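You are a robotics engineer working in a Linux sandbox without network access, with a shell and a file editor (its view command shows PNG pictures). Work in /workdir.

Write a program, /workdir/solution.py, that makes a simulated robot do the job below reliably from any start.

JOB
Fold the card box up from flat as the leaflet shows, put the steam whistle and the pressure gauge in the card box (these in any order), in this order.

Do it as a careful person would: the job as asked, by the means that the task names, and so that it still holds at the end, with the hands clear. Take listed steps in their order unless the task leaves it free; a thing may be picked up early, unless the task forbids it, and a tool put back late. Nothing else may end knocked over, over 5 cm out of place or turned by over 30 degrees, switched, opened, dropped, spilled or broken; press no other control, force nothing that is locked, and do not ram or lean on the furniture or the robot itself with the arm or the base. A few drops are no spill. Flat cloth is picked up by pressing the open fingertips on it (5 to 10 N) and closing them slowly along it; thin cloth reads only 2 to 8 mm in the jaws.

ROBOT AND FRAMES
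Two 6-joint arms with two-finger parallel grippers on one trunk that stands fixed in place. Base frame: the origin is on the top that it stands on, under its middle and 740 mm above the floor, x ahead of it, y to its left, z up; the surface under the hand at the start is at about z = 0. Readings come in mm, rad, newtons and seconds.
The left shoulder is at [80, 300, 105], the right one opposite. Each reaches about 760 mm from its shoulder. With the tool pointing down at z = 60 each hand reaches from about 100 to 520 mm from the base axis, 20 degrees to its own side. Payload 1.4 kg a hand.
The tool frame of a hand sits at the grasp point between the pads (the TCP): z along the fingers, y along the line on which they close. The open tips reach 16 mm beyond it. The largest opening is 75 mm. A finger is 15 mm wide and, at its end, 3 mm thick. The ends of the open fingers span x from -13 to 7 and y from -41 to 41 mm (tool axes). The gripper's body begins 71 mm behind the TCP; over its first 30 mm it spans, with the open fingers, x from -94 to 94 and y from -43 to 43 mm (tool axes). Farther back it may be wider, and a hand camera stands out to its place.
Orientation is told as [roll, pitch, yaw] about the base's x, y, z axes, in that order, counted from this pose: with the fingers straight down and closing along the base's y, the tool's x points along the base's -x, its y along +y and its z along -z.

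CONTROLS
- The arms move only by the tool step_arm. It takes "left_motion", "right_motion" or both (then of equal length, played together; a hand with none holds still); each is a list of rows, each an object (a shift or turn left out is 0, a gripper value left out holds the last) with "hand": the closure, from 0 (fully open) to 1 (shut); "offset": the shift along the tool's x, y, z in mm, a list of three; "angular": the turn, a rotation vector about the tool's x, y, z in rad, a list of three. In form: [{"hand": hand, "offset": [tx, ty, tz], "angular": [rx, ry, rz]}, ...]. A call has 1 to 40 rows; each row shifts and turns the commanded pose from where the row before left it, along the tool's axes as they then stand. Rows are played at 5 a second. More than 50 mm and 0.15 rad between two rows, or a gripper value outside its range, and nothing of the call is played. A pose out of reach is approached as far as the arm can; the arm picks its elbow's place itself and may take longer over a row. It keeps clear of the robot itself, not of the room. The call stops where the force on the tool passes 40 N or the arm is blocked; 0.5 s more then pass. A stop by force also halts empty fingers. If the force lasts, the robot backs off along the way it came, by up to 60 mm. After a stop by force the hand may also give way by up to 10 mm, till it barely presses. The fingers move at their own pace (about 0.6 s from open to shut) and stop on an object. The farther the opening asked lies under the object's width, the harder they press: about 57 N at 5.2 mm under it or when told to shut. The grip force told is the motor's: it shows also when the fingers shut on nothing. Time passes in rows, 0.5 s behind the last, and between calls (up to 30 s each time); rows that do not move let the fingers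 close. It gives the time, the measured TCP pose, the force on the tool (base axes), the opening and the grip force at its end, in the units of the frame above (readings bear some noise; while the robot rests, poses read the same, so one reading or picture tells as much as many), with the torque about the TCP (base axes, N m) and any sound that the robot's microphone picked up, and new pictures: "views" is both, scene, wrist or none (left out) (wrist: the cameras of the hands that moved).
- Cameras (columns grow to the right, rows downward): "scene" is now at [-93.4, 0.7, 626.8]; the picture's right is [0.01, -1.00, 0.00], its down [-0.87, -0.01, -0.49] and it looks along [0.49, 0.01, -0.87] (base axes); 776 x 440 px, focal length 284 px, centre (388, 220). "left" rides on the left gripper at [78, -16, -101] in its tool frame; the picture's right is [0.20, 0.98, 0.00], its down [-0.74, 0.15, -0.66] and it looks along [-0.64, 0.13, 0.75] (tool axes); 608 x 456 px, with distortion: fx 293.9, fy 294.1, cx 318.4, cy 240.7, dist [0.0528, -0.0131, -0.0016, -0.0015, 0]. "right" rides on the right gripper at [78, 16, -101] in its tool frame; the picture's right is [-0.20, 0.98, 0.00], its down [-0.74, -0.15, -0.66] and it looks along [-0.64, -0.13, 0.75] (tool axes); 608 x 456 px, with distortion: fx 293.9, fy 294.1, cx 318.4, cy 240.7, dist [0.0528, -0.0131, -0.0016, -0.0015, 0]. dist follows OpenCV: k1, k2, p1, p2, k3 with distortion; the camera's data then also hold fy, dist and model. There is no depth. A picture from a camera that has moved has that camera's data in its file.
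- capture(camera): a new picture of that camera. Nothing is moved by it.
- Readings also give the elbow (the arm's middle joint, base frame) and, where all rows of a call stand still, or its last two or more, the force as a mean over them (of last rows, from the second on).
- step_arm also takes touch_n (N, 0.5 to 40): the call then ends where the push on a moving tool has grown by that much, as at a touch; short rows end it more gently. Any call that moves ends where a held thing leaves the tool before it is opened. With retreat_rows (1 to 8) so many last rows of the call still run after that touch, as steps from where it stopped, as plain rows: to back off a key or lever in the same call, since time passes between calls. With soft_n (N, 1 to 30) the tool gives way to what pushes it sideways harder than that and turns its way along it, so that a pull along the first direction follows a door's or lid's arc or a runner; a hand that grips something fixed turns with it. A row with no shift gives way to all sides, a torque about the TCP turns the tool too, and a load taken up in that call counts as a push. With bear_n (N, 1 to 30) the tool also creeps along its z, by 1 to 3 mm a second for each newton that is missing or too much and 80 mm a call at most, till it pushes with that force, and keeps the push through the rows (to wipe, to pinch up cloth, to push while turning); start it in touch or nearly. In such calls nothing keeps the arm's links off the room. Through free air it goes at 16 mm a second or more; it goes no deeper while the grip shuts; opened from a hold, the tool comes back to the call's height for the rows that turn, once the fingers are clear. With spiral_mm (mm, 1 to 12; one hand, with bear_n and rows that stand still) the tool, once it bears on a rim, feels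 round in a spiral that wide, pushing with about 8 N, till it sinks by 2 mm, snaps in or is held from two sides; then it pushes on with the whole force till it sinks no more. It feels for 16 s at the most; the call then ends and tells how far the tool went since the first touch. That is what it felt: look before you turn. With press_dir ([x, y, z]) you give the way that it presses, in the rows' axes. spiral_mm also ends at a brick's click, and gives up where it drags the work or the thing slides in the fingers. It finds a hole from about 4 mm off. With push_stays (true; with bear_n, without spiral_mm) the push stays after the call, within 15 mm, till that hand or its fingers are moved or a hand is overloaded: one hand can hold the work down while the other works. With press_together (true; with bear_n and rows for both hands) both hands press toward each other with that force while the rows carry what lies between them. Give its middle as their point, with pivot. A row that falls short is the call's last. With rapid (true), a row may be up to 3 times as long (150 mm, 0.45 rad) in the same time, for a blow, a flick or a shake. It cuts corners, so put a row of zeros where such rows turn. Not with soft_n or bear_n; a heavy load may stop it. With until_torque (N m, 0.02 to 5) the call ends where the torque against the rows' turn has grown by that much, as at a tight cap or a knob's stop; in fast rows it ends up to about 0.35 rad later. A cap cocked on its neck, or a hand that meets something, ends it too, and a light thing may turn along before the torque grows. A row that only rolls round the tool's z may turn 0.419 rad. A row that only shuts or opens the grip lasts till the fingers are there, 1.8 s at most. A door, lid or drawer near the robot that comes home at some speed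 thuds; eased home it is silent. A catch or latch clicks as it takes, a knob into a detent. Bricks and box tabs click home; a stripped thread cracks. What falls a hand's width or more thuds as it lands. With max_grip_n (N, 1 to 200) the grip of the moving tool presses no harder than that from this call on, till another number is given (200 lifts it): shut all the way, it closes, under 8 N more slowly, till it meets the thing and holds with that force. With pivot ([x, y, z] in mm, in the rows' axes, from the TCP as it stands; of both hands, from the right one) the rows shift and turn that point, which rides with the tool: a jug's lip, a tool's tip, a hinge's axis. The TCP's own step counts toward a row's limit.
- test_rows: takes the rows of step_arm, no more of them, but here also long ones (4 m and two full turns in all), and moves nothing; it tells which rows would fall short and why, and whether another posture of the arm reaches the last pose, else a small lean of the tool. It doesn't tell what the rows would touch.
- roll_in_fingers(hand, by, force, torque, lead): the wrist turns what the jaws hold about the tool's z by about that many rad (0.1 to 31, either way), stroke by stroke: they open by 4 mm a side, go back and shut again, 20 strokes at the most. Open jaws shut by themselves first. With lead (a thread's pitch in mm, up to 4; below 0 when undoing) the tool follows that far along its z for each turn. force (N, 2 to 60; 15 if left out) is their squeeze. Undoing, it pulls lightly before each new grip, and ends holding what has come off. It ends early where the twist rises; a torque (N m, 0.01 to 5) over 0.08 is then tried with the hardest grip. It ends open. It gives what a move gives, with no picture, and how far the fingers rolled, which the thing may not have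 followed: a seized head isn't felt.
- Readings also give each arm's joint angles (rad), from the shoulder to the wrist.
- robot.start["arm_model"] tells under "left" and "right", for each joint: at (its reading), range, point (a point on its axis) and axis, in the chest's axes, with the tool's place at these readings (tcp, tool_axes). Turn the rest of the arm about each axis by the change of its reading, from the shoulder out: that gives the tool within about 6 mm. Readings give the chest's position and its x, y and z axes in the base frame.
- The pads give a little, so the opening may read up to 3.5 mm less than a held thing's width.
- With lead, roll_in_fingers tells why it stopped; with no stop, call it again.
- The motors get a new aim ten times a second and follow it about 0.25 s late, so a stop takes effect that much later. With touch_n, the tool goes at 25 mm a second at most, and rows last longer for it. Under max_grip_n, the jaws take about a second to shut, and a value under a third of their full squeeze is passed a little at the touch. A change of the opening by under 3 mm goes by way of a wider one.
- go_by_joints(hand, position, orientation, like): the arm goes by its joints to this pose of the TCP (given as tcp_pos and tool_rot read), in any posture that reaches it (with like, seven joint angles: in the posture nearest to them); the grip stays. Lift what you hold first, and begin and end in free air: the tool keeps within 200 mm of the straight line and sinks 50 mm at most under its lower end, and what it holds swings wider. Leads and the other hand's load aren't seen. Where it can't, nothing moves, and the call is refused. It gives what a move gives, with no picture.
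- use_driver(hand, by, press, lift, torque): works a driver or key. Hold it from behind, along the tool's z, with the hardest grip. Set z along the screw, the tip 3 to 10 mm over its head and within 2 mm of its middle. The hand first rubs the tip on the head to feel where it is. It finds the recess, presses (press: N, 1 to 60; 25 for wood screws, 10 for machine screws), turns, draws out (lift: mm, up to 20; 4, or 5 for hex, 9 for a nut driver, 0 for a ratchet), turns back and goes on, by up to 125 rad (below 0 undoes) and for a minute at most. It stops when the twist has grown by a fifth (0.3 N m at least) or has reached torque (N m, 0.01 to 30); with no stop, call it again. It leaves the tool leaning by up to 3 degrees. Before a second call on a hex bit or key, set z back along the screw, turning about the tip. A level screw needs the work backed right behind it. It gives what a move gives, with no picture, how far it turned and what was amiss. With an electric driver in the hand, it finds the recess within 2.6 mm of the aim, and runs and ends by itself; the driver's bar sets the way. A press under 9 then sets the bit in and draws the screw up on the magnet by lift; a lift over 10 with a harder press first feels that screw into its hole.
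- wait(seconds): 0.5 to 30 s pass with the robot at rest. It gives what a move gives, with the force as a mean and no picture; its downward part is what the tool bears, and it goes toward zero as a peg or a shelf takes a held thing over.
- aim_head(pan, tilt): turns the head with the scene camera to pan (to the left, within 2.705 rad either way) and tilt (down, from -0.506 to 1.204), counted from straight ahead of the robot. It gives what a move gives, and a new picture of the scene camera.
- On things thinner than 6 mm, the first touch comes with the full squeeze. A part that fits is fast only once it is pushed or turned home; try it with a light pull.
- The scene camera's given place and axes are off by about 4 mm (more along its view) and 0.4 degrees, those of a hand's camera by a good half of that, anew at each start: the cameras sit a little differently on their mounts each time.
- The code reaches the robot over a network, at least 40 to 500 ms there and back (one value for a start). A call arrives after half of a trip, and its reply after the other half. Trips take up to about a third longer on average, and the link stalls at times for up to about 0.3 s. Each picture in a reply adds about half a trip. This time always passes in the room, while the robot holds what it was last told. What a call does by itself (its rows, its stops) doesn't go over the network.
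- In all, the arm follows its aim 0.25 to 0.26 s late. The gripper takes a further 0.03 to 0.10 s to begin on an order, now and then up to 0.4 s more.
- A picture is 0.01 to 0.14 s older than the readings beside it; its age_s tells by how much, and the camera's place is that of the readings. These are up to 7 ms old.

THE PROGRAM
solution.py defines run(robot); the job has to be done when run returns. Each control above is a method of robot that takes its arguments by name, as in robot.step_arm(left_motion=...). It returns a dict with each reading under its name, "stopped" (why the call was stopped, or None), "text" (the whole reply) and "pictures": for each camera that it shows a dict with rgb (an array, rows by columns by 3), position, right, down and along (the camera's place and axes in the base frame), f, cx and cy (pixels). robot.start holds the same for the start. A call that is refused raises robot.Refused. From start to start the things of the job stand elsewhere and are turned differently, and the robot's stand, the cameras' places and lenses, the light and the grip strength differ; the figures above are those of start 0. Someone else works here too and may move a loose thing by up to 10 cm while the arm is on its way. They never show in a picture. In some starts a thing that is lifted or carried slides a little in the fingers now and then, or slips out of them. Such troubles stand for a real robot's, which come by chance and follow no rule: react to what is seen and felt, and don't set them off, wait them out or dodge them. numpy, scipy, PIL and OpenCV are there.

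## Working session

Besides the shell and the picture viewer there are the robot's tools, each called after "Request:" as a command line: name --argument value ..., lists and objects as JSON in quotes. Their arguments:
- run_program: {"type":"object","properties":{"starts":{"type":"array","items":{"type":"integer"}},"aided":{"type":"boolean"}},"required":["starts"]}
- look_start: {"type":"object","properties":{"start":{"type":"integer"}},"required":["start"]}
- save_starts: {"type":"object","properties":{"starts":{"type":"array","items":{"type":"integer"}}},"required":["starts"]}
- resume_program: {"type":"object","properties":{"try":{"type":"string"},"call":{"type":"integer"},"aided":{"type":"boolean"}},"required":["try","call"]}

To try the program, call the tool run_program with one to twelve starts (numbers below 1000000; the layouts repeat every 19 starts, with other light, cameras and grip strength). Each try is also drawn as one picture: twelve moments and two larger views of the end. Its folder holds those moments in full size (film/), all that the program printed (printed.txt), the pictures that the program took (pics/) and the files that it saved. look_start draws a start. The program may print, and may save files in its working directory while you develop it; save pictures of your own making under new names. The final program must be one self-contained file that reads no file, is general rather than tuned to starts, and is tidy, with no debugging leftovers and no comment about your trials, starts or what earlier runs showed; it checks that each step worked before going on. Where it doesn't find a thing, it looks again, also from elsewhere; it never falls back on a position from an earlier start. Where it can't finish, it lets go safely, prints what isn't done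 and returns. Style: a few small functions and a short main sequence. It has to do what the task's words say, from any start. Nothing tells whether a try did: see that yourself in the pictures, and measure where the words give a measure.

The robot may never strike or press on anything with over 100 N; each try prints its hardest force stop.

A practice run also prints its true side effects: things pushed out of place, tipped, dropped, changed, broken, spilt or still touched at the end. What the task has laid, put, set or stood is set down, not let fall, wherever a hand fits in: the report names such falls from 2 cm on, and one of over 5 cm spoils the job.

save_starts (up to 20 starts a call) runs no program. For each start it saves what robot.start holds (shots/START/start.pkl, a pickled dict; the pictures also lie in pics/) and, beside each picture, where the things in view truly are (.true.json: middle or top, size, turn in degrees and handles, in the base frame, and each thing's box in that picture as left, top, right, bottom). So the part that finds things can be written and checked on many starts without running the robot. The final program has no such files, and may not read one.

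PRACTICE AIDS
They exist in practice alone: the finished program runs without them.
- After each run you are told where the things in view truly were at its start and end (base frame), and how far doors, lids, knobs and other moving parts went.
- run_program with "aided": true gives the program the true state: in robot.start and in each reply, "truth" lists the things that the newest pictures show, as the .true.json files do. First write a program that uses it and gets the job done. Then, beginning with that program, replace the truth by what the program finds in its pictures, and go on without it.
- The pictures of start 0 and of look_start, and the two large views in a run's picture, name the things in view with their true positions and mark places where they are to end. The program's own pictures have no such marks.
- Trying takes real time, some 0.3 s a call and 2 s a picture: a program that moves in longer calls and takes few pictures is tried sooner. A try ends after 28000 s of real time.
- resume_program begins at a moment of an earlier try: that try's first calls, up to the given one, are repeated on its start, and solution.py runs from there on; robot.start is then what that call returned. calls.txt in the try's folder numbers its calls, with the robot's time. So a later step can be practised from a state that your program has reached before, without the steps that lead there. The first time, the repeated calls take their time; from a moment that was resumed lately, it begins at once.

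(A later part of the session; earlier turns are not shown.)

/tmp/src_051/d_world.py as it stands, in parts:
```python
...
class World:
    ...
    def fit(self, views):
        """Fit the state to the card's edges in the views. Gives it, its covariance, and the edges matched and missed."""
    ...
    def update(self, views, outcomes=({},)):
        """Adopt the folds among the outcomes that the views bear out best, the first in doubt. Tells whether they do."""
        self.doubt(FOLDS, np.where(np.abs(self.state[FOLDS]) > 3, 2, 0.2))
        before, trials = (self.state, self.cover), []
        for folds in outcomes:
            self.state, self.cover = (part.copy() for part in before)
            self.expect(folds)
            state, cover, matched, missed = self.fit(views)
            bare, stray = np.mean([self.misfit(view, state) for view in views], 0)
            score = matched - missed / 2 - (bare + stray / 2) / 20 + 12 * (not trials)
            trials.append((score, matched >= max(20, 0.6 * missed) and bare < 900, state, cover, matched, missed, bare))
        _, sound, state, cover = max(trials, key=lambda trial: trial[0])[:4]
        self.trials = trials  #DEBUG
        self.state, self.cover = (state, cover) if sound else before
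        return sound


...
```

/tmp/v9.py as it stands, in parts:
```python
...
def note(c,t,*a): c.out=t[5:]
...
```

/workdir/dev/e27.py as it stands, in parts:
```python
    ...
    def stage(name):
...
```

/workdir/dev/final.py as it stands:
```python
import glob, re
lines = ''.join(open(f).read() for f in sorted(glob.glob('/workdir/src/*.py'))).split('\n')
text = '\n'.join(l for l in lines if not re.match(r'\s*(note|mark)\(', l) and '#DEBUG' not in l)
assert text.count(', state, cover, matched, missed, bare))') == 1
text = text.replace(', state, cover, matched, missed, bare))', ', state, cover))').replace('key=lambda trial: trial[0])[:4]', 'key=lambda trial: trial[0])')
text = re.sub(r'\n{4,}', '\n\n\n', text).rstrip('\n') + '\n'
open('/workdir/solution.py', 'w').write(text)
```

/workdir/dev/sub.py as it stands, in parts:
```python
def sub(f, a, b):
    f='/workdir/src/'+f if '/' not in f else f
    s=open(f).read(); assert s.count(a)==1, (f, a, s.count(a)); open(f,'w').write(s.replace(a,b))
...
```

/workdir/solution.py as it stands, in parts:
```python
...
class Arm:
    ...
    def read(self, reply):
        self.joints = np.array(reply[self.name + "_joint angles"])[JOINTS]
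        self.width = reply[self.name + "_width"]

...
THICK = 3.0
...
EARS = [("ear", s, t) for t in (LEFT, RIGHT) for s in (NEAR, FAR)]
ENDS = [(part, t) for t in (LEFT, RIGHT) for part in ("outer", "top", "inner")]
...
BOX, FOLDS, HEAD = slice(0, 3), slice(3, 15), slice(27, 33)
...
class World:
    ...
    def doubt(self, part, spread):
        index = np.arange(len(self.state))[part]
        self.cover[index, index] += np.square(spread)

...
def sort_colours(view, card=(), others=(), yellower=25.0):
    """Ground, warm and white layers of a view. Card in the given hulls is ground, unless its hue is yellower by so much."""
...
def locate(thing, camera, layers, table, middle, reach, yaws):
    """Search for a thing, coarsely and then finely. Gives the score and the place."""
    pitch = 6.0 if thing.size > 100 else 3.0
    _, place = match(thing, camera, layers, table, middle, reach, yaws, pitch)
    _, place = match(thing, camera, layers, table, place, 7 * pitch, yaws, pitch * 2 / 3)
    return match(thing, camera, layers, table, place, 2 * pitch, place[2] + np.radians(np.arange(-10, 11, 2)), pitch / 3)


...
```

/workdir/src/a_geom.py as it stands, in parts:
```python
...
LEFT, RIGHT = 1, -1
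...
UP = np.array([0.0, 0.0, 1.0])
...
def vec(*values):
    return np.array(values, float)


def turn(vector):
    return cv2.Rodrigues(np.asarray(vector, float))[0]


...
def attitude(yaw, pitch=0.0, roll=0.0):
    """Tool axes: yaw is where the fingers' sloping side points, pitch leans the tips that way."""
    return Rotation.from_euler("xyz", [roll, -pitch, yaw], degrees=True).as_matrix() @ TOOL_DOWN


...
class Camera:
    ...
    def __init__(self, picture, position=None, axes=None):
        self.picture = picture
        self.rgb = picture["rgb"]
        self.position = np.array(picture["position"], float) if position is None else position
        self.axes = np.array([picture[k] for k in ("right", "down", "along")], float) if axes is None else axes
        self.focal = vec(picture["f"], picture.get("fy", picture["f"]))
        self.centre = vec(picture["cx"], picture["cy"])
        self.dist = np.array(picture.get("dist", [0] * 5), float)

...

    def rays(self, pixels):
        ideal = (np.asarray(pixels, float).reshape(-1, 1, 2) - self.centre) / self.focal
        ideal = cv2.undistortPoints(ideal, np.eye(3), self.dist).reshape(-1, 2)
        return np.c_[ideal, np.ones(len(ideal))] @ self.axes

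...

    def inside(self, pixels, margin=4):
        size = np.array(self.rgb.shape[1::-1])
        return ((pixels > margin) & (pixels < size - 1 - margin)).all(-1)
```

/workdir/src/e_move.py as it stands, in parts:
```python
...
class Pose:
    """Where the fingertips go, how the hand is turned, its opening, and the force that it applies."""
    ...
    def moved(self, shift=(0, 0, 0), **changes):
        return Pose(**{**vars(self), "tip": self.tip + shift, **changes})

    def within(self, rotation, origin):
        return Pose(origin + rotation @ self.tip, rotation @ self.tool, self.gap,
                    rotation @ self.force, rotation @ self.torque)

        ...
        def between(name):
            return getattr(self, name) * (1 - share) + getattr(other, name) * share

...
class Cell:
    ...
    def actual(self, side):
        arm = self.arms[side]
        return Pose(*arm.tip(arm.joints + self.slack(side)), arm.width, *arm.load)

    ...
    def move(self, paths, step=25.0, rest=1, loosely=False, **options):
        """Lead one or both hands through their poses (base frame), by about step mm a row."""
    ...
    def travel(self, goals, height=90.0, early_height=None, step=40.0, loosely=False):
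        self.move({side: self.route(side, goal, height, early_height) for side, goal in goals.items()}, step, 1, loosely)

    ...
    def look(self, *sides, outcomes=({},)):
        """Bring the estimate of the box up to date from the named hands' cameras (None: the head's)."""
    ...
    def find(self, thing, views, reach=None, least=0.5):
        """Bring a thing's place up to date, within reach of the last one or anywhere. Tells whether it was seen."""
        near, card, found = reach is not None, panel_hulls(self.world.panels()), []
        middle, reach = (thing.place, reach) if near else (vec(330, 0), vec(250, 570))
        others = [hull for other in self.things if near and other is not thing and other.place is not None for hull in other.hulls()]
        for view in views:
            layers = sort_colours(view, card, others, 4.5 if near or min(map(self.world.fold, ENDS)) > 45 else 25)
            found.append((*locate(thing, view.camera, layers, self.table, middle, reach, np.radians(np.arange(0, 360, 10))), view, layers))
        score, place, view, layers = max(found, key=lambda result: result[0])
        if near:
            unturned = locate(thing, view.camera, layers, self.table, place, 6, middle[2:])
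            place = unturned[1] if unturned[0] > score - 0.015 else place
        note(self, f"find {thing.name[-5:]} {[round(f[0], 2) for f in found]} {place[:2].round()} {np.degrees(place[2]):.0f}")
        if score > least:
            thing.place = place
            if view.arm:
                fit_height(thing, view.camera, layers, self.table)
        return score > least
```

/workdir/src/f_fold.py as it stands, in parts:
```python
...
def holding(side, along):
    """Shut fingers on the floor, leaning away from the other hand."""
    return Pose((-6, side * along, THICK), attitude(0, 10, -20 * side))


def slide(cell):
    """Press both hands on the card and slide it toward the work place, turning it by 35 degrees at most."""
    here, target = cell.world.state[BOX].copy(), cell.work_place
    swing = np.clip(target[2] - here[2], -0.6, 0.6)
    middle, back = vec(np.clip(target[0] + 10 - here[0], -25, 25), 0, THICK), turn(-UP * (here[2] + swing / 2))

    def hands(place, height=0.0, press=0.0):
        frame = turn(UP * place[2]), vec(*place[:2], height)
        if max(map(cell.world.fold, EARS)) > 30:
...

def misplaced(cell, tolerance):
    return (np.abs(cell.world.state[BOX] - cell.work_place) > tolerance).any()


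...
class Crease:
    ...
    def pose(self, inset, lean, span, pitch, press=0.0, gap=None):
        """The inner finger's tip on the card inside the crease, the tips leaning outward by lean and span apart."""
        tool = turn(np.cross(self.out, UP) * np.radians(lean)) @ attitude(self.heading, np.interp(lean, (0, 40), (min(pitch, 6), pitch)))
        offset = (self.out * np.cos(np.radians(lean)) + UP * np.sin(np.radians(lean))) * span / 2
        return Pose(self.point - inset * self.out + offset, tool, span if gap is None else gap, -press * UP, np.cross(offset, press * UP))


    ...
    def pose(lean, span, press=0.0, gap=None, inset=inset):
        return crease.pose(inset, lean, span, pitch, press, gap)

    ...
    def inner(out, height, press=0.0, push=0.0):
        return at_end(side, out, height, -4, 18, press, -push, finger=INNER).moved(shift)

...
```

```bash
cd /workdir; grep -n "\.rays\|camera\.picture\|cam.*\.picture\|\.rgb" solution.py | cut -c1-120; for n in 953 1109 1111 1220 1286 1297 1322 1658 1664; do sed -n ${n}p solution.py; done; cat dev/dry.py | head -60
```

```text
68:        self.rgb = picture["rgb"]
92:        rays = self.rays(pixels)
96:        size = np.array(self.rgb.shape[1::-1])
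359:    mask = np.zeros(camera.rgb.shape[:2], np.uint8)
502:                pixels, normals, rims, jacobian = self.edges_in_view(self.camera(view.picture, view.arm, state), vie
522:        camera, hulls = self.camera(view.picture, view.arm, state), panel_hulls(self.panels(state))
563:    patch = cv2.resize(camera.rgb[y - 20:y + 30, x - 22:x + 23].astype(np.float32), None, fx=4, fy=4,
            found.append((*locate(thing, view.camera, layers, self.table, middle, reach, np.radians(np.arange(0, 360, 10))), view, layers))
        tool = turn(np.cross(self.out, UP) * np.radians(lean)) @ attitude(self.heading, np.interp(lean, (0, 40), (min(pitch, 6), pitch)))
        return Pose(self.point - inset * self.out + offset, tool, span if gap is None else gap, -press * UP, np.cross(offset, press * UP))
    cell.go(side, [behind_wall(wall, side, angle, 0, np.interp(angle, (70, 132), (0, 7))) for angle in np.linspace(start, 132, 6)], step=6)
    cell.go(side, [pose(88, 14), pose(80, 36), pose(64, 60), pose(40, 78, 45), pose(8, 86, 40), pose(-14, 80, 40), pose(-30, 68, 40)], step=12)
    cell.go(side, [pose(125, 22, 52, 28), pose(85, 22, 52, 28), pose(54, 36, 54, 40), pose(20, 36, 54, 52)], step=15, rest=0, max_grip_n=200)
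            cell.go(side, [inner(-10, 10), inner(-10, 19), inner(-8, 19, 0, wipe), inner(-8, 6, wipe, wipe)], step=4, rest=2, max_grip_n=200)
    stages = [(stage, (118, 205)) for stage in np.linspace(cell.world.state[BOX], cell.work_place, 6)] + [(cell.work_place, (135, 255))]
    places = [vec(x, side * y, np.radians(yaw)) for side in NAME for x in (240, 320, 400) for y in (340, 390, 440) for yaw in range(0, 360, 45)]
# dry run of solution.py against an ideal robot that always succeeds: python3 dev/dry.py START
import sys, os, pickle, json, glob, time, numpy as np
os.makedirs('/tmp/dry', exist_ok=True); os.chdir('/tmp/dry')
G = {}; exec(compile(open('/workdir/solution.py').read(), 'solution.py', 'exec'), G)
s = int(sys.argv[1]); S = pickle.load(open(f'/workdir/shots/{s}/start.pkl', 'rb'))
T = json.load(open(sorted(glob.glob(f'/workdir/shots/{s}/pics/*scene*.true.json'))[0])); T = {t['name']: t for t in (T if isinstance(T, list) else T['things'])}
G['LOG'] = open(f'log{s}.txt', 'w'); cells = []; init = G['Cell'].__init__
def new(c, r): cells.append(c); init(c, r)
G['Cell'].__init__ = new
class Mock:
    start = S; clock = 0
    class Refused(Exception): pass
    def __getattr__(m, name):
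        def call(**kw):
            r = {k: v for k, v in S.items() if k not in ('truth', 'pictures')}; r['stopped'] = None; r['text'] = ''; c = cells[0]
            if name == 'capture': return dict(pictures={kw['camera']: S['pictures'][kw['camera']]})
            for k in ('left_motion', 'right_motion'):
                for row in kw.get(k, []): assert name == 'test_rows' or np.linalg.norm(row['offset']) <= 50 and np.linalg.norm(row['angular']) <= .15, row
            Mock.clock += 1; r['clock'] = Mock.clock; names = [f.name for f in G['traceback'].extract_stack()]
            if 'lay_down' in names: c.pressed = True
            if 'tuck' in names and kw.get('max_grip_n') == 13: r['heard'] = 'click, click'
            for side, a in c.arms.items():
                j = a.meant
                if 'feel_down' in names and c.meant(side).tip[2] < 0: j = c.reach(side, [c.meant(side).moved((0, 0, -c.meant(side).tip[2]))])[0][0]
                r[a.name + '_joint angles'] = np.insert(j, 2, 0).tolist(); r[a.name + '_width'] = a.gap
                if a.gap == 0 and kw.get('max_grip_n', 200) < 100: r[a.name + '_width'] = max(0, a.width - 1)
                if a.gap == 0 and 'carry' in names and a.width > 5: r[a.name + '_width'] = [f for f, _ in G['traceback'].walk_stack(None) if f.f_code.co_name == 'carry'][0].f_locals['thing'].width - 2
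            return r
        return call
def look(c, *a, outcomes=({},)):
    o = {h: (max(v, c.world.fold(h) + 25) if h[0] == 'wall' and v < 80 else v) for h, v in outcomes[0].items()}; c.world.expect(o)
def find(c, thing, views, reach=None, least=0):
    if thing.place is None:
        t = T[thing.name]; yaw = np.radians(t['yaw']); thing.place = np.r_[t['centre'][:2] + (G['turn'](G['UP'] * yaw) @ [0, 9.5 * (thing.width > 30), 0])[:2], yaw]
    return True
G['Cell'].look = look; G['Cell'].find = find
fb = G['Cell'].find_box
def find_box(c, views, o=({},)):
    for a in c.arms.values(): a.j = a.joints; a.joints = a.home
    views[-1].__init__(c.world, views[-1].picture, None); r = fb(c, views, o)
    for a in c.arms.values(): a.joints = a.j
    return r
G['Cell'].find_box = find_box
t0 = time.time(); G['run'](Mock())
L = open(f'log{s}.txt').read().splitlines(); print(s, len(L), 'lines;', Mock.clock, 'calls', round(time.time() - t0), 's'); print('\n'.join('   ' + l.split('|')[0][:200] for l in L if 'EXC' in l or 'TROUBLE' in l or 'plan' in l))
```

```bash
cd /workdir; sh dev/mk.sh; python3 dev/dry.py 12 >/dev/null; cp /tmp/dry/log12.txt /tmp/log12_before.txt; python3 - <<'E'
import sys; sys.path.insert(0,'dev')
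from sub import *
between('a_geom.py','    def rays(self','    def inside(self','')
sub('a_geom.py','        self.picture = picture\n','')
sub('e_move.py','''        for view in views:
            layers = sort_colours(view, card, others, 4.5 if near or min(map(self.world.fold, ENDS)) > 45 else 25)
            found.append((*locate(thing, view.camera, layers, self.table, middle, reach, np.radians(np.arange(0, 360, 10))), view, layers))
''','''        yaws = np.radians(np.arange(0, 360, 10))
        for view in views:
            layers = sort_colours(view, card, others, 4.5 if near or min(map(self.world.fold, ENDS)) > 45 else 25)
            found.append((*locate(thing, view.camera, layers, self.table, middle, reach, yaws), view, layers))
''')
sub('f_fold.py','''        tool = turn(np.cross(self.out, UP) * np.radians(lean)) @ attitude(self.heading, np.interp(lean, (0, 40), (min(pitch, 6), pitch)))
''','''        upright = attitude(self.heading, np.interp(lean, (0, 40), (min(pitch, 6), pitch)))
        tool = turn(np.cross(self.out, UP) * np.radians(lean)) @ upright
''')
sub('f_fold.py','''span if gap is None else gap, -press * UP, np.cross(offset, press * UP))''','''span if gap is None else gap,
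                    -press * UP, np.cross(offset, press * UP))''')
sub('f_fold.py','''(70, 132), (0, 7))) for angle in''','''(70, 132), (0, 7)))
                   for angle in''')
sub('f_fold.py','''pose(40, 78, 45), pose(8, 86, 40)''','''pose(40, 78, 45),
                   pose(8, 86, 40)''')
sub('f_fold.py','''pose(20, 36, 54, 52)], step=15''','''pose(20, 36, 54, 52)],
            step=15''')
sub('f_fold.py','''inner(-8, 6, wipe, wipe)], step=4''','''inner(-8, 6, wipe, wipe)],
                    step=4''')
sub('g_things.py','''cell.work_place, 6)] + [(cell.work_place, (135, 255))]''','''cell.work_place, 6)]
    stages.append((cell.work_place, (135, 255)))''')
sub('g_things.py','''np.radians(yaw)) for side in NAME for x in (240''','''np.radians(yaw))
              for side in NAME for x in (240''')
between('f_fold.py','def slide(cell):','def misplaced','''def lead_both(cell, stages, **options):
    cell.move({side: [stage[side] for stage in stages] for side in NAME}, **options)


def drag(cell, hands, here, there):
    """Press both hands on the card and lead them, against its friction, from one place of the box to another."""
    way = {side: hands(there)[side].tip - hands(here)[side].tip for side in NAME}
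    onward = {side: way[side] / max(np.linalg.norm(way[side]), 4) for side in NAME}

    def dragging(place):
        return {side: pose.moved(force=8 * (0.45 * onward[side] - UP)) for side, pose in hands(place).items()}

    lead_both(cell, [hands(here), hands(here, 0, 8)], step=6, rest=0)
    cell.world.state[BOX] = there
    cell.world.doubt(BOX, vec(8, 8, 0.05))
    lead_both(cell, [dragging(place) for place in np.linspace(here, there, 5)], step=12)
    ahead, behind = dragging(there), np.inf
    goal = {side: ahead[side].tip + 7 * onward[side] for side in NAME}
    for _ in range(4):
        short = {side: (goal[side] - cell.actual(side).tip) * (1, 1, 0) for side in NAME}
        before, behind = behind, max(map(np.linalg.norm, short.values()))
        if not 2.5 < behind < before - 1:
            break
        ahead = {side: ahead[side].moved(short[side] * min(1, 22 / behind)) for side in NAME}
        lead_both(cell, [ahead], step=8)
    lead_both(cell, [hands(there, 0, 5), hands(there), hands(there, 80)], step=20)


def slide(cell):
    """Slide the box toward the work place, turning it by 35 degrees at most."""
    here, target = cell.world.state[BOX].copy(), cell.work_place
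    swing = np.clip(target[2] - here[2], -0.6, 0.6)
    middle, back = vec(np.clip(target[0] + 10 - here[0], -25, 25), 0, THICK), turn(-UP * (here[2] + swing / 2))

    def hands(place, height=0.0, press=0.0):
        frame = turn(UP * place[2]), vec(*place[:2], height)
        if max(map(cell.world.fold, EARS)) > 30:
            poses = {side: holding(side, 45).within(*frame) for side in NAME}
        else:
            poses = {side: Pose(frame[0] @ back @ (middle + (0, 98 * side, 0)) + frame[1], attitude(-80 * side, 22))
                     for side in NAME}
        return {side: pose.moved(force=-press * UP) for side, pose in poses.items()}

    cell.travel(hands(here, 80), 80)
    cell.look(LEFT, RIGHT, None)
    lead_both(cell, [hands(cell.world.state[BOX], 15)])
    cell.look(LEFT, RIGHT)
    here = cell.world.state[BOX].copy()
    drag(cell, hands, here, vec(*target[:2], here[2] + swing))
    cell.look(LEFT, RIGHT, None)
    note(cell, "free slid")


''')
E
sh dev/mk.sh; python3 dev/dry.py 12; diff /tmp/dry/log12.txt /tmp/log12_before.txt && echo same; python3 dev/final.py; python3 -m py_compile solution.py; sed -n '/^def relocate/,/^def from_box/p;/^def clear_table/,$p' solution.py; sed -n '/    def update/,/^class View/p' solution.py; md5sum solution.py; cp solution.py dev/final_v1.py
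```

```text
12 88 lines; 260 calls 27 s
   [plan 11 left h90 p15 g75 [320.  340.    4.7]] 2s #8 
   [plan 30 right h130 p28 g65 [ 320.  -340.     3.9]] 17s #27 
   [plan 25 left h90 p15 g75 [288.    0.    3.1]] 215s #230 
   [plan 31 right h50 p15 g75 [237.    0.   -0.4]] 232s #261 
same
def relocate(cell, thing, done, places, into_box):
    """Move a thing till it is seen to lie as it should."""
    tried = []
    for _ in range(14):
        if done(cell, thing):
            return
        try:
            side = carry(cell, thing, places(cell, thing), into_box, tried)
            if into_box:
                cell.look(side, None)
            if cell.find(thing, [cell.view(side), cell.view()], 40, 0.25):
                continue
        except Moved:
            continue
        except Trouble:
            pass
        park(cell, LEFT, RIGHT)
        with contextlib.suppress(Moved):
            cell.look(None)
        thing.base = 0.0
        search(cell, thing)
    if not done(cell, thing):
        raise Trouble(f"the {thing.name} would not go to its place")


def from_box(cell, place):
def clear_table(cell):
    for thing in cell.things:
        relocate(cell, thing, out_of_the_way, free_places, False)


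def pack(cell):
    for thing in cell.things:
        search(cell, thing)
        relocate(cell, thing, lies_inside, box_places, True)


# ---------------------------------------------------------------- the job

def run(robot):
    cell = Cell(robot)
    steps = [("finding the things", survey), ("making room", clear_table), ("folding the box", fold_box),
             ("putting the whistle and the gauge in", pack)]
    try:
        while steps:
            steps[0][1](cell)
            steps.pop(0)
    except (Trouble, robot.Refused) as trouble:
        print(f"Stopped: {trouble}. Not done: " + ", ".join(name for name, _ in steps))
    with contextlib.suppress(Trouble, robot.Refused):
        if cell.carrier:
            let_go(cell, cell.carrier)
        park(cell, *sorted(NAME, key=lambda side: side == cell.holder))
    def update(self, views, outcomes=({},)):
        """Adopt the folds among the outcomes that the views bear out best, the first in doubt. Tells whether they do."""
        self.doubt(FOLDS, np.where(np.abs(self.state[FOLDS]) > 3, 2, 0.2))
        before, trials = (self.state, self.cover), []
        for folds in outcomes:
            self.state, self.cover = (part.copy() for part in before)
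            self.expect(folds)
            state, cover, matched, missed = self.fit(views)
            bare, stray = np.mean([self.misfit(view, state) for view in views], 0)
            score = matched - missed / 2 - (bare + stray / 2) / 20 + 12 * (not trials)
            trials.append((score, matched >= max(20, 0.6 * missed) and bare < 900, state, cover))
        _, sound, state, cover = max(trials, key=lambda trial: trial[0])
        self.state, self.cover = (state, cover) if sound else before
        return sound


class View:
12a6f8f9f65974fa1f0d74e4ce1b1952  solution.py
```

```bash
cd /workdir; python3 - <<'E'
import re
f='src/d_world.py'; s=open(f).read()
s=s.replace('self.trials = trials','self.TRIALS = fits').replace('trials','fits').replace('lambda trial: trial[0]','lambda fit: fit[0]').replace('TRIALS','trials'); open(f,'w').write(s)
f='dev/final.py'; s=open(f).read(); open(f,'w').write(s.replace('lambda trial: trial[0]','lambda fit: fit[0]'))
E
python3 dev/final.py; python3 -m py_compile solution.py; grep -n "fits" solution.py; grep -ci "trial" solution.py; cp solution.py dev/final_v1.py
```

```text
520:        before, fits = (self.state, self.cover), []
526:            score = matched - missed / 2 - (bare + stray / 2) / 20 + 12 * (not fits)
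527:            fits.append((score, matched >= max(20, 0.6 * missed) and bare < 900, state, cover))
528:        _, sound, state, cover = max(fits, key=lambda fit: fit[0])
707:    """Slide a thing along the line of sight to where its size fits a near picture best."""
0
```

Request:
run_program --starts '[100,101,102,103,104,105,106,107,108,109,110,111]'

```text
start 100: the program ran to its end; ended at 812 s after 445 calls; force stops 1, the hardest at 40 N; side effects: none; picture: runs/054_start100/film.png
truly, at the start (base frame, mm): card box middle [319.0, 90.0, 2.0], turned -61.0 degrees; steam whistle middle [224.0, 328.0, 14.0], turned 126.0 degrees; card box inside top [322.0, 92.0, 3.0], turned -61.0 degrees; pressure gauge middle [380.0, -356.0, 12.0], turned -128.0 degrees; card box left back ear middle [336.0, 233.0, 2.0], turned to 0.0 degrees (shut 90.0, open 0.0); card box back wall middle [394.0, 132.0, 2.0], turned to 0.0 degrees (shut 90.0, open 0.0); card box left wall top middle [249.0, 217.0, 2.0], turned to 0.0 degrees (shut 90.0, open 0.0); card box left outer wall middle [262.0, 193.0, 2.0], turned to 0.0 degrees (shut 90.0, open 0.0); card box left inner wall middle [236.0, 241.0, 2.0], turned to 0.0 degrees (shut 90.0, open 0.0); card box right inner wall middle [401.0, -60.0, 2.0], turned to 0.0 degrees (shut 90.0, open 0.0); card box left front ear middle [188.0, 152.0, 2.0], turned to 0.0 degrees (shut 90.0, open 0.0); card box right wall top middle [389.0, -37.0, 2.0], turned to 0.0 degrees (shut 90.0, open 0.0); card box right front ear middle [301.0, -53.0, 2.0], turned to 0.0 degrees (shut 90.0, open 0.0); card box right back ear middle [449.0, 29.0, 2.0], turned to 0.0 degrees (shut 90.0, open 0.0); card box right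 outer wall middle [375.0, -13.0, 2.0], turned to 0.0 degrees (shut 90.0, open 0.0); card box front wall middle [244.0, 49.0, 2.0], turned to 0.0 degrees (shut 90.0, open 0.0)
truly, at the end (base frame, mm): card box middle [261.0, 0.0, 1.0], turned -93.0 degrees; steam whistle middle [235.0, 4.0, 17.0], turned -2.0 degrees; card box inside top [265.0, -1.0, 3.0], turned -93.0 degrees; pressure gauge middle [282.0, -8.0, 14.0], turned -18.0 degrees; card box left wall top middle [265.0, 90.0, 49.0], turned to 93.3 degrees (shut 90.0, open 0.0); card box right wall top middle [256.0, -90.0, 49.0], turned to 93.4 degrees (shut 90.0, open 0.0); card box left outer wall middle [265.0, 93.0, 26.0], turned to 89.4 degrees (shut 90.0, open 0.0); card box right outer wall middle [256.0, -94.0, 26.0], turned to 89.4 degrees (shut 90.0, open 0.0); card box left inner wall middle [265.0, 86.0, 25.0], turned to 85.8 degrees (shut 90.0, open 0.0); card box right inner wall middle [257.0, -87.0, 25.0], turned to 85.7 degrees (shut 90.0, open 0.0); card box back wall middle [322.0, -3.0, 26.0], turned to 90.3 degrees (shut 90.0, open 0.0); card box front wall middle [200.0, 3.0, 26.0], turned to 90.4 degrees (shut 90.0, open 0.0); box leaflet middle [582.0, 9.0, 133.0], turned -79.0 degrees; brass bonnet middle [205.0, 705.0, 39.0], turned 90.0 degrees
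truly, parts that move: card box left back ear turns from 90 (shut) to 0 (open) degrees: 0 at the start, -75.1 to 166.7 on the way, 89.5 at the end; card box back wall turns from 90 (shut) to 0 (open) degrees: 0 at the start, 0 to 160.4 on the way, 90.3 at the end; card box left wall top turns from 90 (shut) to 0 (open) degrees: 0 at the start, -0.3 to 98.8 on the way, 93.3 at the end; card box left outer wall turns from 90 (shut) to 0 (open) degrees: 0 at the start, -0.2 to 91.9 on the way, 89.4 at the end; card box left inner wall turns from 90 (shut) to 0 (open) degrees: 0 at the start, 0 to 111.4 on the way, 85.8 at the end; card box right inner wall turns from 90 (shut) to 0 (open) degrees: 0 at the start, -0.7 to 110.6 on the way, 85.7 at the end; card box left front ear turns from 90 (shut) to 0 (open) degrees: 0 at the start, -78.9 to 165.3 on the way, 89.5 at the end; card box right wall top turns from 90 (shut) to 0 (open) degrees: 0 at the start, -0.3 to 99.4 on the way, 93.4 at the end

start 101: the program ran to its end; ended at 901 s after 543 calls; force stops 0; side effects: none; picture: runs/054_start101/film.png
truly, at the start (base frame, mm): card box middle [282.0, 194.0, 2.0], turned 120.0 degrees; steam whistle middle [164.0, 412.0, 14.0], turned 78.0 degrees; card box inside top [279.0, 192.0, 3.0], turned 120.0 degrees; pressure gauge middle [277.0, -83.0, 12.0], turned -44.0 degrees; brass bonnet middle [205.0, 905.0, 39.0], turned 90.0 degrees; card box right inner wall middle [196.0, 342.0, 2.0], turned to 0.0 degrees (shut 90.0, open 0.0); card box right front ear middle [297.0, 337.0, 2.0], turned to 0.0 degrees (shut 90.0, open 0.0); card box right wall top middle [210.0, 319.0, 2.0], turned to 0.0 degrees (shut 90.0, open 0.0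); card box right outer wall middle [223.0, 295.0, 2.0], turned to 0.0 degrees (shut 90.0, open 0.0); card box left inner wall middle [368.0, 45.0, 2.0], turned to 0.0 degrees (shut 90.0, open 0.0); card box left wall top middle [355.0, 68.0, 2.0], turned to 0.0 degrees (shut 90.0, open 0.0); card box left back ear middle [268.0, 50.0, 2.0], turned to 0.0 degrees (shut 90.0, open 0.0); card box right back ear middle [151.0, 253.0, 2.0], turned to 0.0 degrees (shut 90.0, open 0.0); card box left outer wall middle [341.0, 92.0, 2.0], turned to 0.0 degrees (shut 90.0, open 0.0); card box front wall middle [356.0, 237.0, 2.0], turned to 0.0 degrees (shut 90.0, open 0.0); box leaflet middle [594.0, 107.0, 133.0], turned -88.0 degrees
truly, at the end (base frame, mm): card box middle [270.0, 2.0, 1.0], turned 92.0 degrees; steam whistle middle [296.0, 6.0, 17.0], turned -179.0 degrees; card box inside top [266.0, 2.0, 3.0], turned 92.0 degrees; pressure gauge middle [237.0, 7.0, 14.0], turned -154.0 degrees; card box left wall top middle [272.0, -88.0, 49.0], turned to 93.1 degrees (shut 90.0, open 0.0); card box right wall top middle [267.0, 92.0, 49.0], turned to 91.7 degrees (shut 90.0, open 0.0); card box left outer wall middle [272.0, -92.0, 26.0], turned to 89.4 degrees (shut 90.0, open 0.0); card box left front ear middle [307.0, -87.0, 24.0], turned to 89.5 degrees (shut 90.0, open 0.0); card box right outer wall middle [267.0, 95.0, 26.0], turned to 89.4 degrees (shut 90.0, open 0.0); card box right front ear middle [302.0, 93.0, 24.0], turned to 89.5 degrees (shut 90.0, open 0.0); card box left inner wall middle [272.0, -84.0, 26.0], turned to 86.0 degrees (shut 90.0, open 0.0); card box right inner wall middle [267.0, 88.0, 26.0], turned to 87.5 degrees (shut 90.0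, open 0.0); card box front wall middle [331.0, 4.0, 26.0], turned to 89.8 degrees (shut 90.0, open 0.0); card box back wall middle [208.0, 0.0, 26.0], turned to 89.6 degrees (shut 90.0, open 0.0); box leaflet middle [594.0, 107.0, 133.0], turned -88.0 degrees
truly, parts that move: card box right inner wall turns from 90 (shut) to 0 (open) degrees: 0 at the start, -0.3 to 109.2 on the way, 87.5 at the end; card box right front ear turns from 90 (shut) to 0 (open) degrees: 0 at the start, -78.1 to 160.4 on the way, 89.5 at the end; card box right wall top turns from 90 (shut) to 0 (open) degrees: 0 at the start, -0.3 to 98.7 on the way, 91.7 at the end; card box right outer wall turns from 90 (shut) to 0 (open) degrees: 0 at the start, -0.2 to 91.6 on the way, 89.4 at the end; card box left inner wall turns from 90 (shut) to 0 (open) degrees: 0 at the start, -0.1 to 111.2 on the way, 86 at the end; card box left wall top turns from 90 (shut) to 0 (open) degrees: 0 at the start, -0.1 to 99.3 on the way, 93.1 at the end; card box left back ear turns from 90 (shut) to 0 (open) degrees: 0 at the start, -76.7 to 163.1 on the way, 89.5 at the end; card box right back ear turns from 90 (shut) to 0 (open) degrees: 0 at the start, -76.7 to 161.4 on the way, 89.5 at the end

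start 102: the program ran to its end; ended at 883 s after 497 calls; force stops 1, the hardest at 40 N; side effects: none; picture: runs/054_start102/film.png
truly, at the start (base frame, mm): card box middle [302.0, 149.0, 2.0], turned 120.0 degrees; steam whistle middle [466.0, 448.0, 14.0], turned -116.0 degrees; card box inside top [298.0, 147.0, 3.0], turned 120.0 degrees; pressure gauge middle [217.0, -71.0, 12.0], turned 55.0 degrees; card box right front ear middle [316.0, 293.0, 2.0], turned to 0.0 degrees (shut 90.0, open 0.0); card box front wall middle [376.0, 192.0, 2.0], turned to 0.0 degrees (shut 90.0, open 0.0); card box right outer wall middle [243.0, 251.0, 2.0], turned to 0.0 degrees (shut 90.0, open 0.0); card box right wall top middle [229.0, 274.0, 2.0], turned to 0.0 degrees (shut 90.0, open 0.0); card box right inner wall middle [215.0, 298.0, 2.0], turned to 0.0 degrees (shut 90.0, open 0.0); card box left front ear middle [434.0, 91.0, 2.0], turned to 0.0 degrees (shut 90.0, open 0.0); card box right back ear middle [170.0, 208.0, 2.0], turned to 0.0 degrees (shut 90.0, open 0.0); card box left outer wall middle [361.0, 48.0, 2.0], turned to 0.0 degrees (shut 90.0, open 0.0); box leaflet middle [618.0, 121.0, 133.0], turned -93.0 degrees; card box back wall middle [228.0, 106.0, 2.0], turned to 0.0 degrees (shut 90.0, open 0.0); card box left wall top middle [375.0, 24.0, 2.0], turned to 0.0 degrees (shut 90.0, open 0.0); card box left inner wall middle [388.0, 1.0, 2.0], turned to 0.0 degrees (shut 90.0, open 0.0)
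truly, at the end (base frame, mm): card box middle [270.0, 0.0, 1.0], turned 90.0 degrees; steam whistle middle [299.0, 1.0, 17.0], turned 180.0 degrees; card box inside top [266.0, 0.0, 3.0], turned 90.0 degrees; pressure gauge middle [251.0, -12.0, 14.0], turned 26.0 degrees; card box left wall top middle [271.0, -91.0, 49.0], turned to 91.9 degrees (shut 90.0, open 0.0); card box left outer wall middle [271.0, -94.0, 26.0], turned to 89.4 degrees (shut 90.0, open 0.0); card box left front ear middle [305.0, -90.0, 24.0], turned to 89.5 degrees (shut 90.0, open 0.0); card box right wall top middle [270.0, 90.0, 49.0], turned to 93.2 degrees (shut 90.0, open 0.0); card box left inner wall middle [270.0, -87.0, 26.0], turned to 87.3 degrees (shut 90.0, open 0.0); card box right outer wall middle [270.0, 93.0, 26.0], turned to 89.4 degrees (shut 90.0, open 0.0); card box left back ear middle [236.0, -91.0, 24.0], turned to 89.5 degrees (shut 90.0, open 0.0); card box right front ear middle [304.0, 90.0, 24.0], turned to 89.5 degrees (shut 90.0, open 0.0); card box right inner wall middle [270.0, 86.0, 25.0], turned to 85.9 degrees (shut 90.0, open 0.0); card box front wall middle [331.0, 0.0, 26.0], turned to 90.6 degrees (shut 90.0, open 0.0); card box back wall middle [209.0, -1.0, 26.0], turned to 90.0 degrees (shut 90.0, open 0.0); box leaflet middle [618.0, 121.0, 133.0], turned -93.0 degrees
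truly, parts that move: card box right front ear turns from 90 (shut) to 0 (open) degrees: 0 at the start, -78.9 to 168 on the way, 89.5 at the end; card box front wall turns from 90 (shut) to 0 (open) degrees: 0 at the start, 0 to 161.2 on the way, 90.6 at the end; card box right outer wall turns from 90 (shut) to 0 (open) degrees: 0 at the start, -0.1 to 91.3 on the way, 89.4 at the end; card box right wall top turns from 90 (shut) to 0 (open) degrees: 0 at the start, -0.1 to 98.8 on the way, 93.2 at the end; card box right inner wall turns from 90 (shut) to 0 (open) degrees: 0 at the start, -0.1 to 111.5 on the way, 85.9 at the end; card box left front ear turns from 90 (shut) to 0 (open) degrees: 0 at the start, -78.9 to 155.8 on the way, 89.5 at the end; card box right back ear turns from 90 (shut) to 0 (open) degrees: 0 at the start, -78.8 to 162.7 on the way, 89.5 at the end; card box left outer wall turns from 90 (shut) to 0 (open) degrees: 0 at the start, -0.1 to 90.6 on the way, 89.4 at the end

start 103: the program ran to its end; ended at 792 s after 450 calls; force stops 0; side effects: none; picture: runs/054_start103/film.png
truly, at the start (base frame, mm): card box middle [213.0, -106.0, 2.0], turned -117.0 degrees; steam whistle middle [232.0, 162.0, 14.0], turned 166.0 degrees; card box inside top [216.0, -108.0, 3.0], turned -117.0 degrees; pressure gauge middle [388.0, -283.0, 12.0], turned 112.0 degrees; card box right back ear middle [236.0, -248.0, 2.0], turned to 0.0 degrees (shut 90.0, open 0.0); card box back wall middle [289.0, -144.0, 2.0], turned to 0.0 degrees (shut 90.0, open 0.0); card box right outer wall middle [160.0, -211.0, 2.0], turned to 0.0 degrees (shut 90.0, open 0.0); card box right wall top middle [148.0, -235.0, 2.0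], turned to 0.0 degrees (shut 90.0, open 0.0); card box left back ear middle [340.0, -39.0, 2.0], turned to 0.0 degrees (shut 90.0, open 0.0); card box right inner wall middle [136.0, -259.0, 2.0], turned to 0.0 degrees (shut 90.0, open 0.0); card box left inner wall middle [290.0, 48.0, 2.0], turned to 0.0 degrees (shut 90.0, open 0.0); card box left wall top middle [278.0, 24.0, 2.0], turned to 0.0 degrees (shut 90.0, open 0.0); box leaflet middle [578.0, 8.0, 133.0], turned -90.0 degrees; card box left outer wall middle [265.0, -1.0, 2.0], turned to 0.0 degrees (shut 90.0, open 0.0); card box left front ear middle [190.0, 36.0, 2.0], turned to 0.0 degrees (shut 90.0, open 0.0); card box right front ear middle [85.0, -172.0, 2.0], turned to 0.0 degrees (shut 90.0, open 0.0)
truly, at the end (base frame, mm): card box middle [263.0, -3.0, 1.0], turned -94.0 degrees; steam whistle middle [238.0, 5.0, 17.0], turned 179.0 degrees; card box inside top [267.0, -3.0, 3.0], turned -94.0 degrees; pressure gauge middle [292.0, 6.0, 14.0], turned 155.0 degrees; card box right wall top middle [257.0, -93.0, 49.0], turned to 89.6 degrees (shut 90.0, open 0.0); card box left wall top middle [269.0, 88.0, 49.0], turned to 93.3 degrees (shut 90.0, open 0.0); card box right outer wall middle [257.0, -96.0, 26.0], turned to 89.4 degrees (shut 90.0, open 0.0); card box left outer wall middle [269.0, 91.0, 26.0], turned to 89.4 degrees (shut 90.0, open 0.0); card box right inner wall middle [258.0, -89.0, 26.0], turned to 89.6 degrees (shut 90.0, open 0.0); card box left inner wall middle [269.0, 84.0, 25.0], turned to 85.9 degrees (shut 90.0, open 0.0); card box right front ear middle [223.0, -90.0, 24.0], turned to 89.5 degrees (shut 90.0, open 0.0); card box back wall middle [325.0,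 -6.0, 26.0], turned to 89.9 degrees (shut 90.0, open 0.0); card box front wall middle [202.0, 1.0, 26.0], turned to 89.8 degrees (shut 90.0, open 0.0); box leaflet middle [578.0, 8.0, 133.0], turned -90.0 degrees; brass bonnet middle [155.0, 705.0, 39.0], turned 90.0 degrees
truly, parts that move: card box right back ear turns from 90 (shut) to 0 (open) degrees: 0 at the start, -78.9 to 162.3 on the way, 89.5 at the end; card box back wall turns from 90 (shut) to 0 (open) degrees: 0 at the start, 0 to 161.2 on the way, 89.9 at the end; card box right outer wall turns from 90 (shut) to 0 (open) degrees: 0 at the start, -0.2 to 90.6 on the way, 89.4 at the end; card box right wall top turns from 90 (shut) to 0 (open) degrees: 0 at the start, -0.7 to 98.8 on the way, 89.6 at the end; card box left back ear turns from 90 (shut) to 0 (open) degrees: 0 at the start, -78.9 to 157.6 on the way, 89.5 at the end; card box right inner wall turns from 90 (shut) to 0 (open) degrees: 0 at the start, -0.5 to 111 on the way, 89.6 at the end; card box left inner wall turns from 90 (shut) to 0 (open) degrees: 0 at the start, 0 to 108.8 on the way, 85.9 at the end; card box left wall top turns from 90 (shut) to 0 (open) degrees: 0 at the start, -0.5 to 99.1 on the way, 93.3 at the end

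start 104: the program ran to its end; ended at 824 s after 449 calls; force stops 1, the hardest at 40 N; side effects: none; picture: runs/054_start104/film.png
truly, at the start (base frame, mm): card box middle [280.0, -25.0, 2.0], turned -89.0 degrees; steam whistle middle [399.0, 304.0, 14.0], turned 128.0 degrees; card box inside top [284.0, -25.0, 3.0], turned -89.0 degrees; pressure gauge middle [306.0, -299.0, 12.0], turned 131.0 degrees; card box right inner wall middle [284.0, -196.0, 2.0], turned to 0.0 degrees (shut 90.0, open 0.0); card box right back ear middle [367.0, -140.0, 2.0], turned to 0.0 degrees (shut 90.0, open 0.0); card box right wall top middle [283.0, -170.0, 2.0], turned to 0.0 degrees (shut 90.0, open 0.0); card box right outer wall middle [283.0, -142.0, 2.0], turned to 0.0 degrees (shut 90.0, open 0.0); card box left inner wall middle [276.0, 147.0, 2.0], turned to 0.0 degrees (shut 90.0, open 0.0); card box left back ear middle [362.0, 94.0, 2.0], turned to 0.0 degrees (shut 90.0, open 0.0); card box left wall top middle [277.0, 120.0, 2.0], turned to 0.0 degrees (shut 90.0, open 0.0); box leaflet middle [498.0, -62.0, 133.0], turned -90.0 degrees; card box left outer wall middle [277.0, 93.0, 2.0], turned to 0.0 degrees (shut 90.0, open 0.0); card box right front ear middle [198.0, -143.0, 2.0], turned to 0.0 degrees (shut 90.0, open 0.0); card box back wall middle [366.0, -23.0, 2.0], turned to -0.0 degrees (shut 90.0, open 0.0); card box left front ear middle [193.0, 90.0, 2.0], turned to 0.0 degrees (shut 90.0, open 0.0)
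truly, at the end (base frame, mm): card box middle [267.0, -3.0, 1.0], turned -88.0 degrees; steam whistle middle [241.0, 2.0, 17.0], turned 5.0 degrees; card box inside top [271.0, -3.0, 3.0], turned -88.0 degrees; pressure gauge middle [290.0, 9.0, 14.0], turned 157.0 degrees; card box right wall top middle [269.0, -93.0, 49.0], turned to 93.2 degrees (shut 90.0, open 0.0); card box left wall top middle [264.0, 87.0, 49.0], turned to 92.6 degrees (shut 90.0, open 0.0); card box right outer wall middle [269.0, -97.0, 26.0], turned to 89.4 degrees (shut 90.0, open 0.0); card box right back ear middle [305.0, -92.0, 25.0], turned to 89.5 degrees (shut 90.0, open 0.0); card box left outer wall middle [264.0, 90.0, 26.0], turned to 89.4 degrees (shut 90.0, open 0.0); card box right inner wall middle [269.0, -89.0, 25.0], turned to 85.9 degrees (shut 90.0, open 0.0); card box left inner wall middle [264.0, 83.0, 26.0], turned to 86.5 degrees (shut 90.0, open 0.0); card box right front ear middle [234.0, -94.0, 25.0], turned to 89.5 degrees (shut 90.0, open 0.0); box leaflet middle [498.0, -62.0, 133.0], turned -90.0 degrees; card box back wall middle [329.0, -1.0, 26.0], turned to 87.9 degrees (shut 90.0, open 0.0); card box front wall middle [205.0, -5.0, 26.0], turned to 89.3 degrees (shut 90.0, open 0.0)
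truly, parts that move: card box right inner wall turns from 90 (shut) to 0 (open) degrees: 0 at the start, -0.6 to 110.6 on the way, 85.9 at the end; card box right back ear turns from 90 (shut) to 0 (open) degrees: 0 at the start, -78.9 to 162.9 on the way, 89.5 at the end; card box right wall top turns from 90 (shut) to 0 (open) degrees: 0 at the start, -0.1 to 98.5 on the way, 93.2 at the end; card box right outer wall turns from 90 (shut) to 0 (open) degrees: 0 at the start, -0.2 to 90.6 on the way, 89.4 at the end; card box left inner wall turns from 90 (shut) to 0 (open) degrees: 0 at the start, -0.3 to 111.2 on the way, 86.5 at the end; card box left back ear turns from 90 (shut) to 0 (open) degrees: 0 at the start, -78.9 to 162.9 on the way, 89.5 at the end; card box left wall top turns from 90 (shut) to 0 (open) degrees: 0 at the start, -0.1 to 98.8 on the way, 92.6 at the end; card box left outer wall turns from 90 (shut) to 0 (open) degrees: 0 at the start, -0.2 to 91.7 on the way, 89.4 at the end

start 105: the program ran to its end; ended at 947 s after 466 calls; force stops 0; side effects: none; picture: runs/054_start105/film.png
truly, at the start (base frame, mm): card box middle [266.0, -48.0, 2.0], turned 77.0 degrees; steam whistle middle [401.0, 269.0, 14.0], turned 136.0 degrees; card box inside top [262.0, -47.0, 3.0], turned 77.0 degrees; pressure gauge middle [406.0, -393.0, 12.0], turned 114.0 degrees; card box left front ear middle [322.0, -181.0, 2.0], turned to 0.0 degrees (shut 90.0, open 0.0); card box left inner wall middle [227.0, -216.0, 2.0], turned to 0.0 degrees (shut 90.0, open 0.0); card box right inner wall middle [305.0, 119.0, 2.0], turned to 0.0 degrees (shut 90.0, open 0.0); card box left wall top middle [234.0, -189.0, 2.0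], turned to 0.0 degrees (shut 90.0, open 0.0); card box left outer wall middle [240.0, -163.0, 2.0], turned to 0.0 degrees (shut 90.0, open 0.0); card box right wall top middle [299.0, 93.0, 2.0], turned to 0.0 degrees (shut 90.0, open 0.0); card box front wall middle [350.0, -68.0, 2.0], turned to 0.0 degrees (shut 90.0, open 0.0); card box right front ear middle [375.0, 47.0, 2.0], turned to 0.0 degrees (shut 90.0, open 0.0); card box right outer wall middle [293.0, 66.0, 2.0], turned to 0.0 degrees (shut 90.0, open 0.0); card box right back ear middle [210.0, 84.0, 2.0], turned to 0.0 degrees (shut 90.0, open 0.0); card box left back ear middle [158.0, -143.0, 2.0], turned to 0.0 degrees (shut 90.0, open 0.0); box leaflet middle [588.0, 1.0, 133.0], turned -91.0 degrees
truly, at the end (base frame, mm): card box middle [276.0, 5.0, 1.0], turned 90.0 degrees; steam whistle middle [303.0, 8.0, 17.0], turned -1.0 degrees; card box inside top [272.0, 5.0, 3.0], turned 90.0 degrees; pressure gauge middle [251.0, 8.0, 14.0], turned -157.0 degrees; card box left wall top middle [277.0, -86.0, 49.0], turned to 93.4 degrees (shut 90.0, open 0.0); card box right wall top middle [276.0, 95.0, 49.0], turned to 93.2 degrees (shut 90.0, open 0.0); card box right outer wall middle [276.0, 98.0, 26.0], turned to 89.4 degrees (shut 90.0, open 0.0); card box left outer wall middle [277.0, -89.0, 26.0], turned to 89.4 degrees (shut 90.0, open 0.0); card box left front ear middle [311.0, -85.0, 24.0], turned to 89.5 degrees (shut 90.0, open 0.0); card box right front ear middle [311.0, 95.0, 24.0], turned to 89.5 degrees (shut 90.0, open 0.0); card box right inner wall middle [276.0, 91.0, 26.0], turned to 85.9 degrees (shut 90.0, open 0.0); card box left inner wall middle [277.0, -82.0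, 25.0], turned to 85.7 degrees (shut 90.0, open 0.0); card box front wall middle [338.0, 5.0, 26.0], turned to 91.0 degrees (shut 90.0, open 0.0); card box back wall middle [215.0, 5.0, 26.0], turned to 91.0 degrees (shut 90.0, open 0.0); box leaflet middle [588.0, 1.0, 133.0], turned -91.0 degrees
truly, parts that move: card box left front ear turns from 90 (shut) to 0 (open) degrees: 0 at the start, -78.2 to 163.9 on the way, 89.5 at the end; card box left inner wall turns from 90 (shut) to 0 (open) degrees: 0 at the start, 0 to 111.1 on the way, 85.7 at the end; card box right inner wall turns from 90 (shut) to 0 (open) degrees: 0 at the start, 0 to 110.7 on the way, 85.9 at the end; card box left wall top turns from 90 (shut) to 0 (open) degrees: 0 at the start, -0.4 to 98.5 on the way, 93.4 at the end; card box left outer wall turns from 90 (shut) to 0 (open) degrees: 0 at the start, -0.1 to 90.6 on the way, 89.4 at the end; card box right wall top turns from 90 (shut) to 0 (open) degrees: 0 at the start, -0.4 to 98.7 on the way, 93.2 at the end; card box front wall turns from 90 (shut) to 0 (open) degrees: 0 at the start, 0 to 160.9 on the way, 91 at the end; card box right front ear turns from 90 (shut) to 0 (open) degrees: 0 at the start, -78.2 to 163 on the way, 89.5 at the end

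start 106: the program ran to its end; ended at 788 s after 464 calls; force stops 1, the hardest at 40 N; side effects: none; picture: runs/054_start106/film.png
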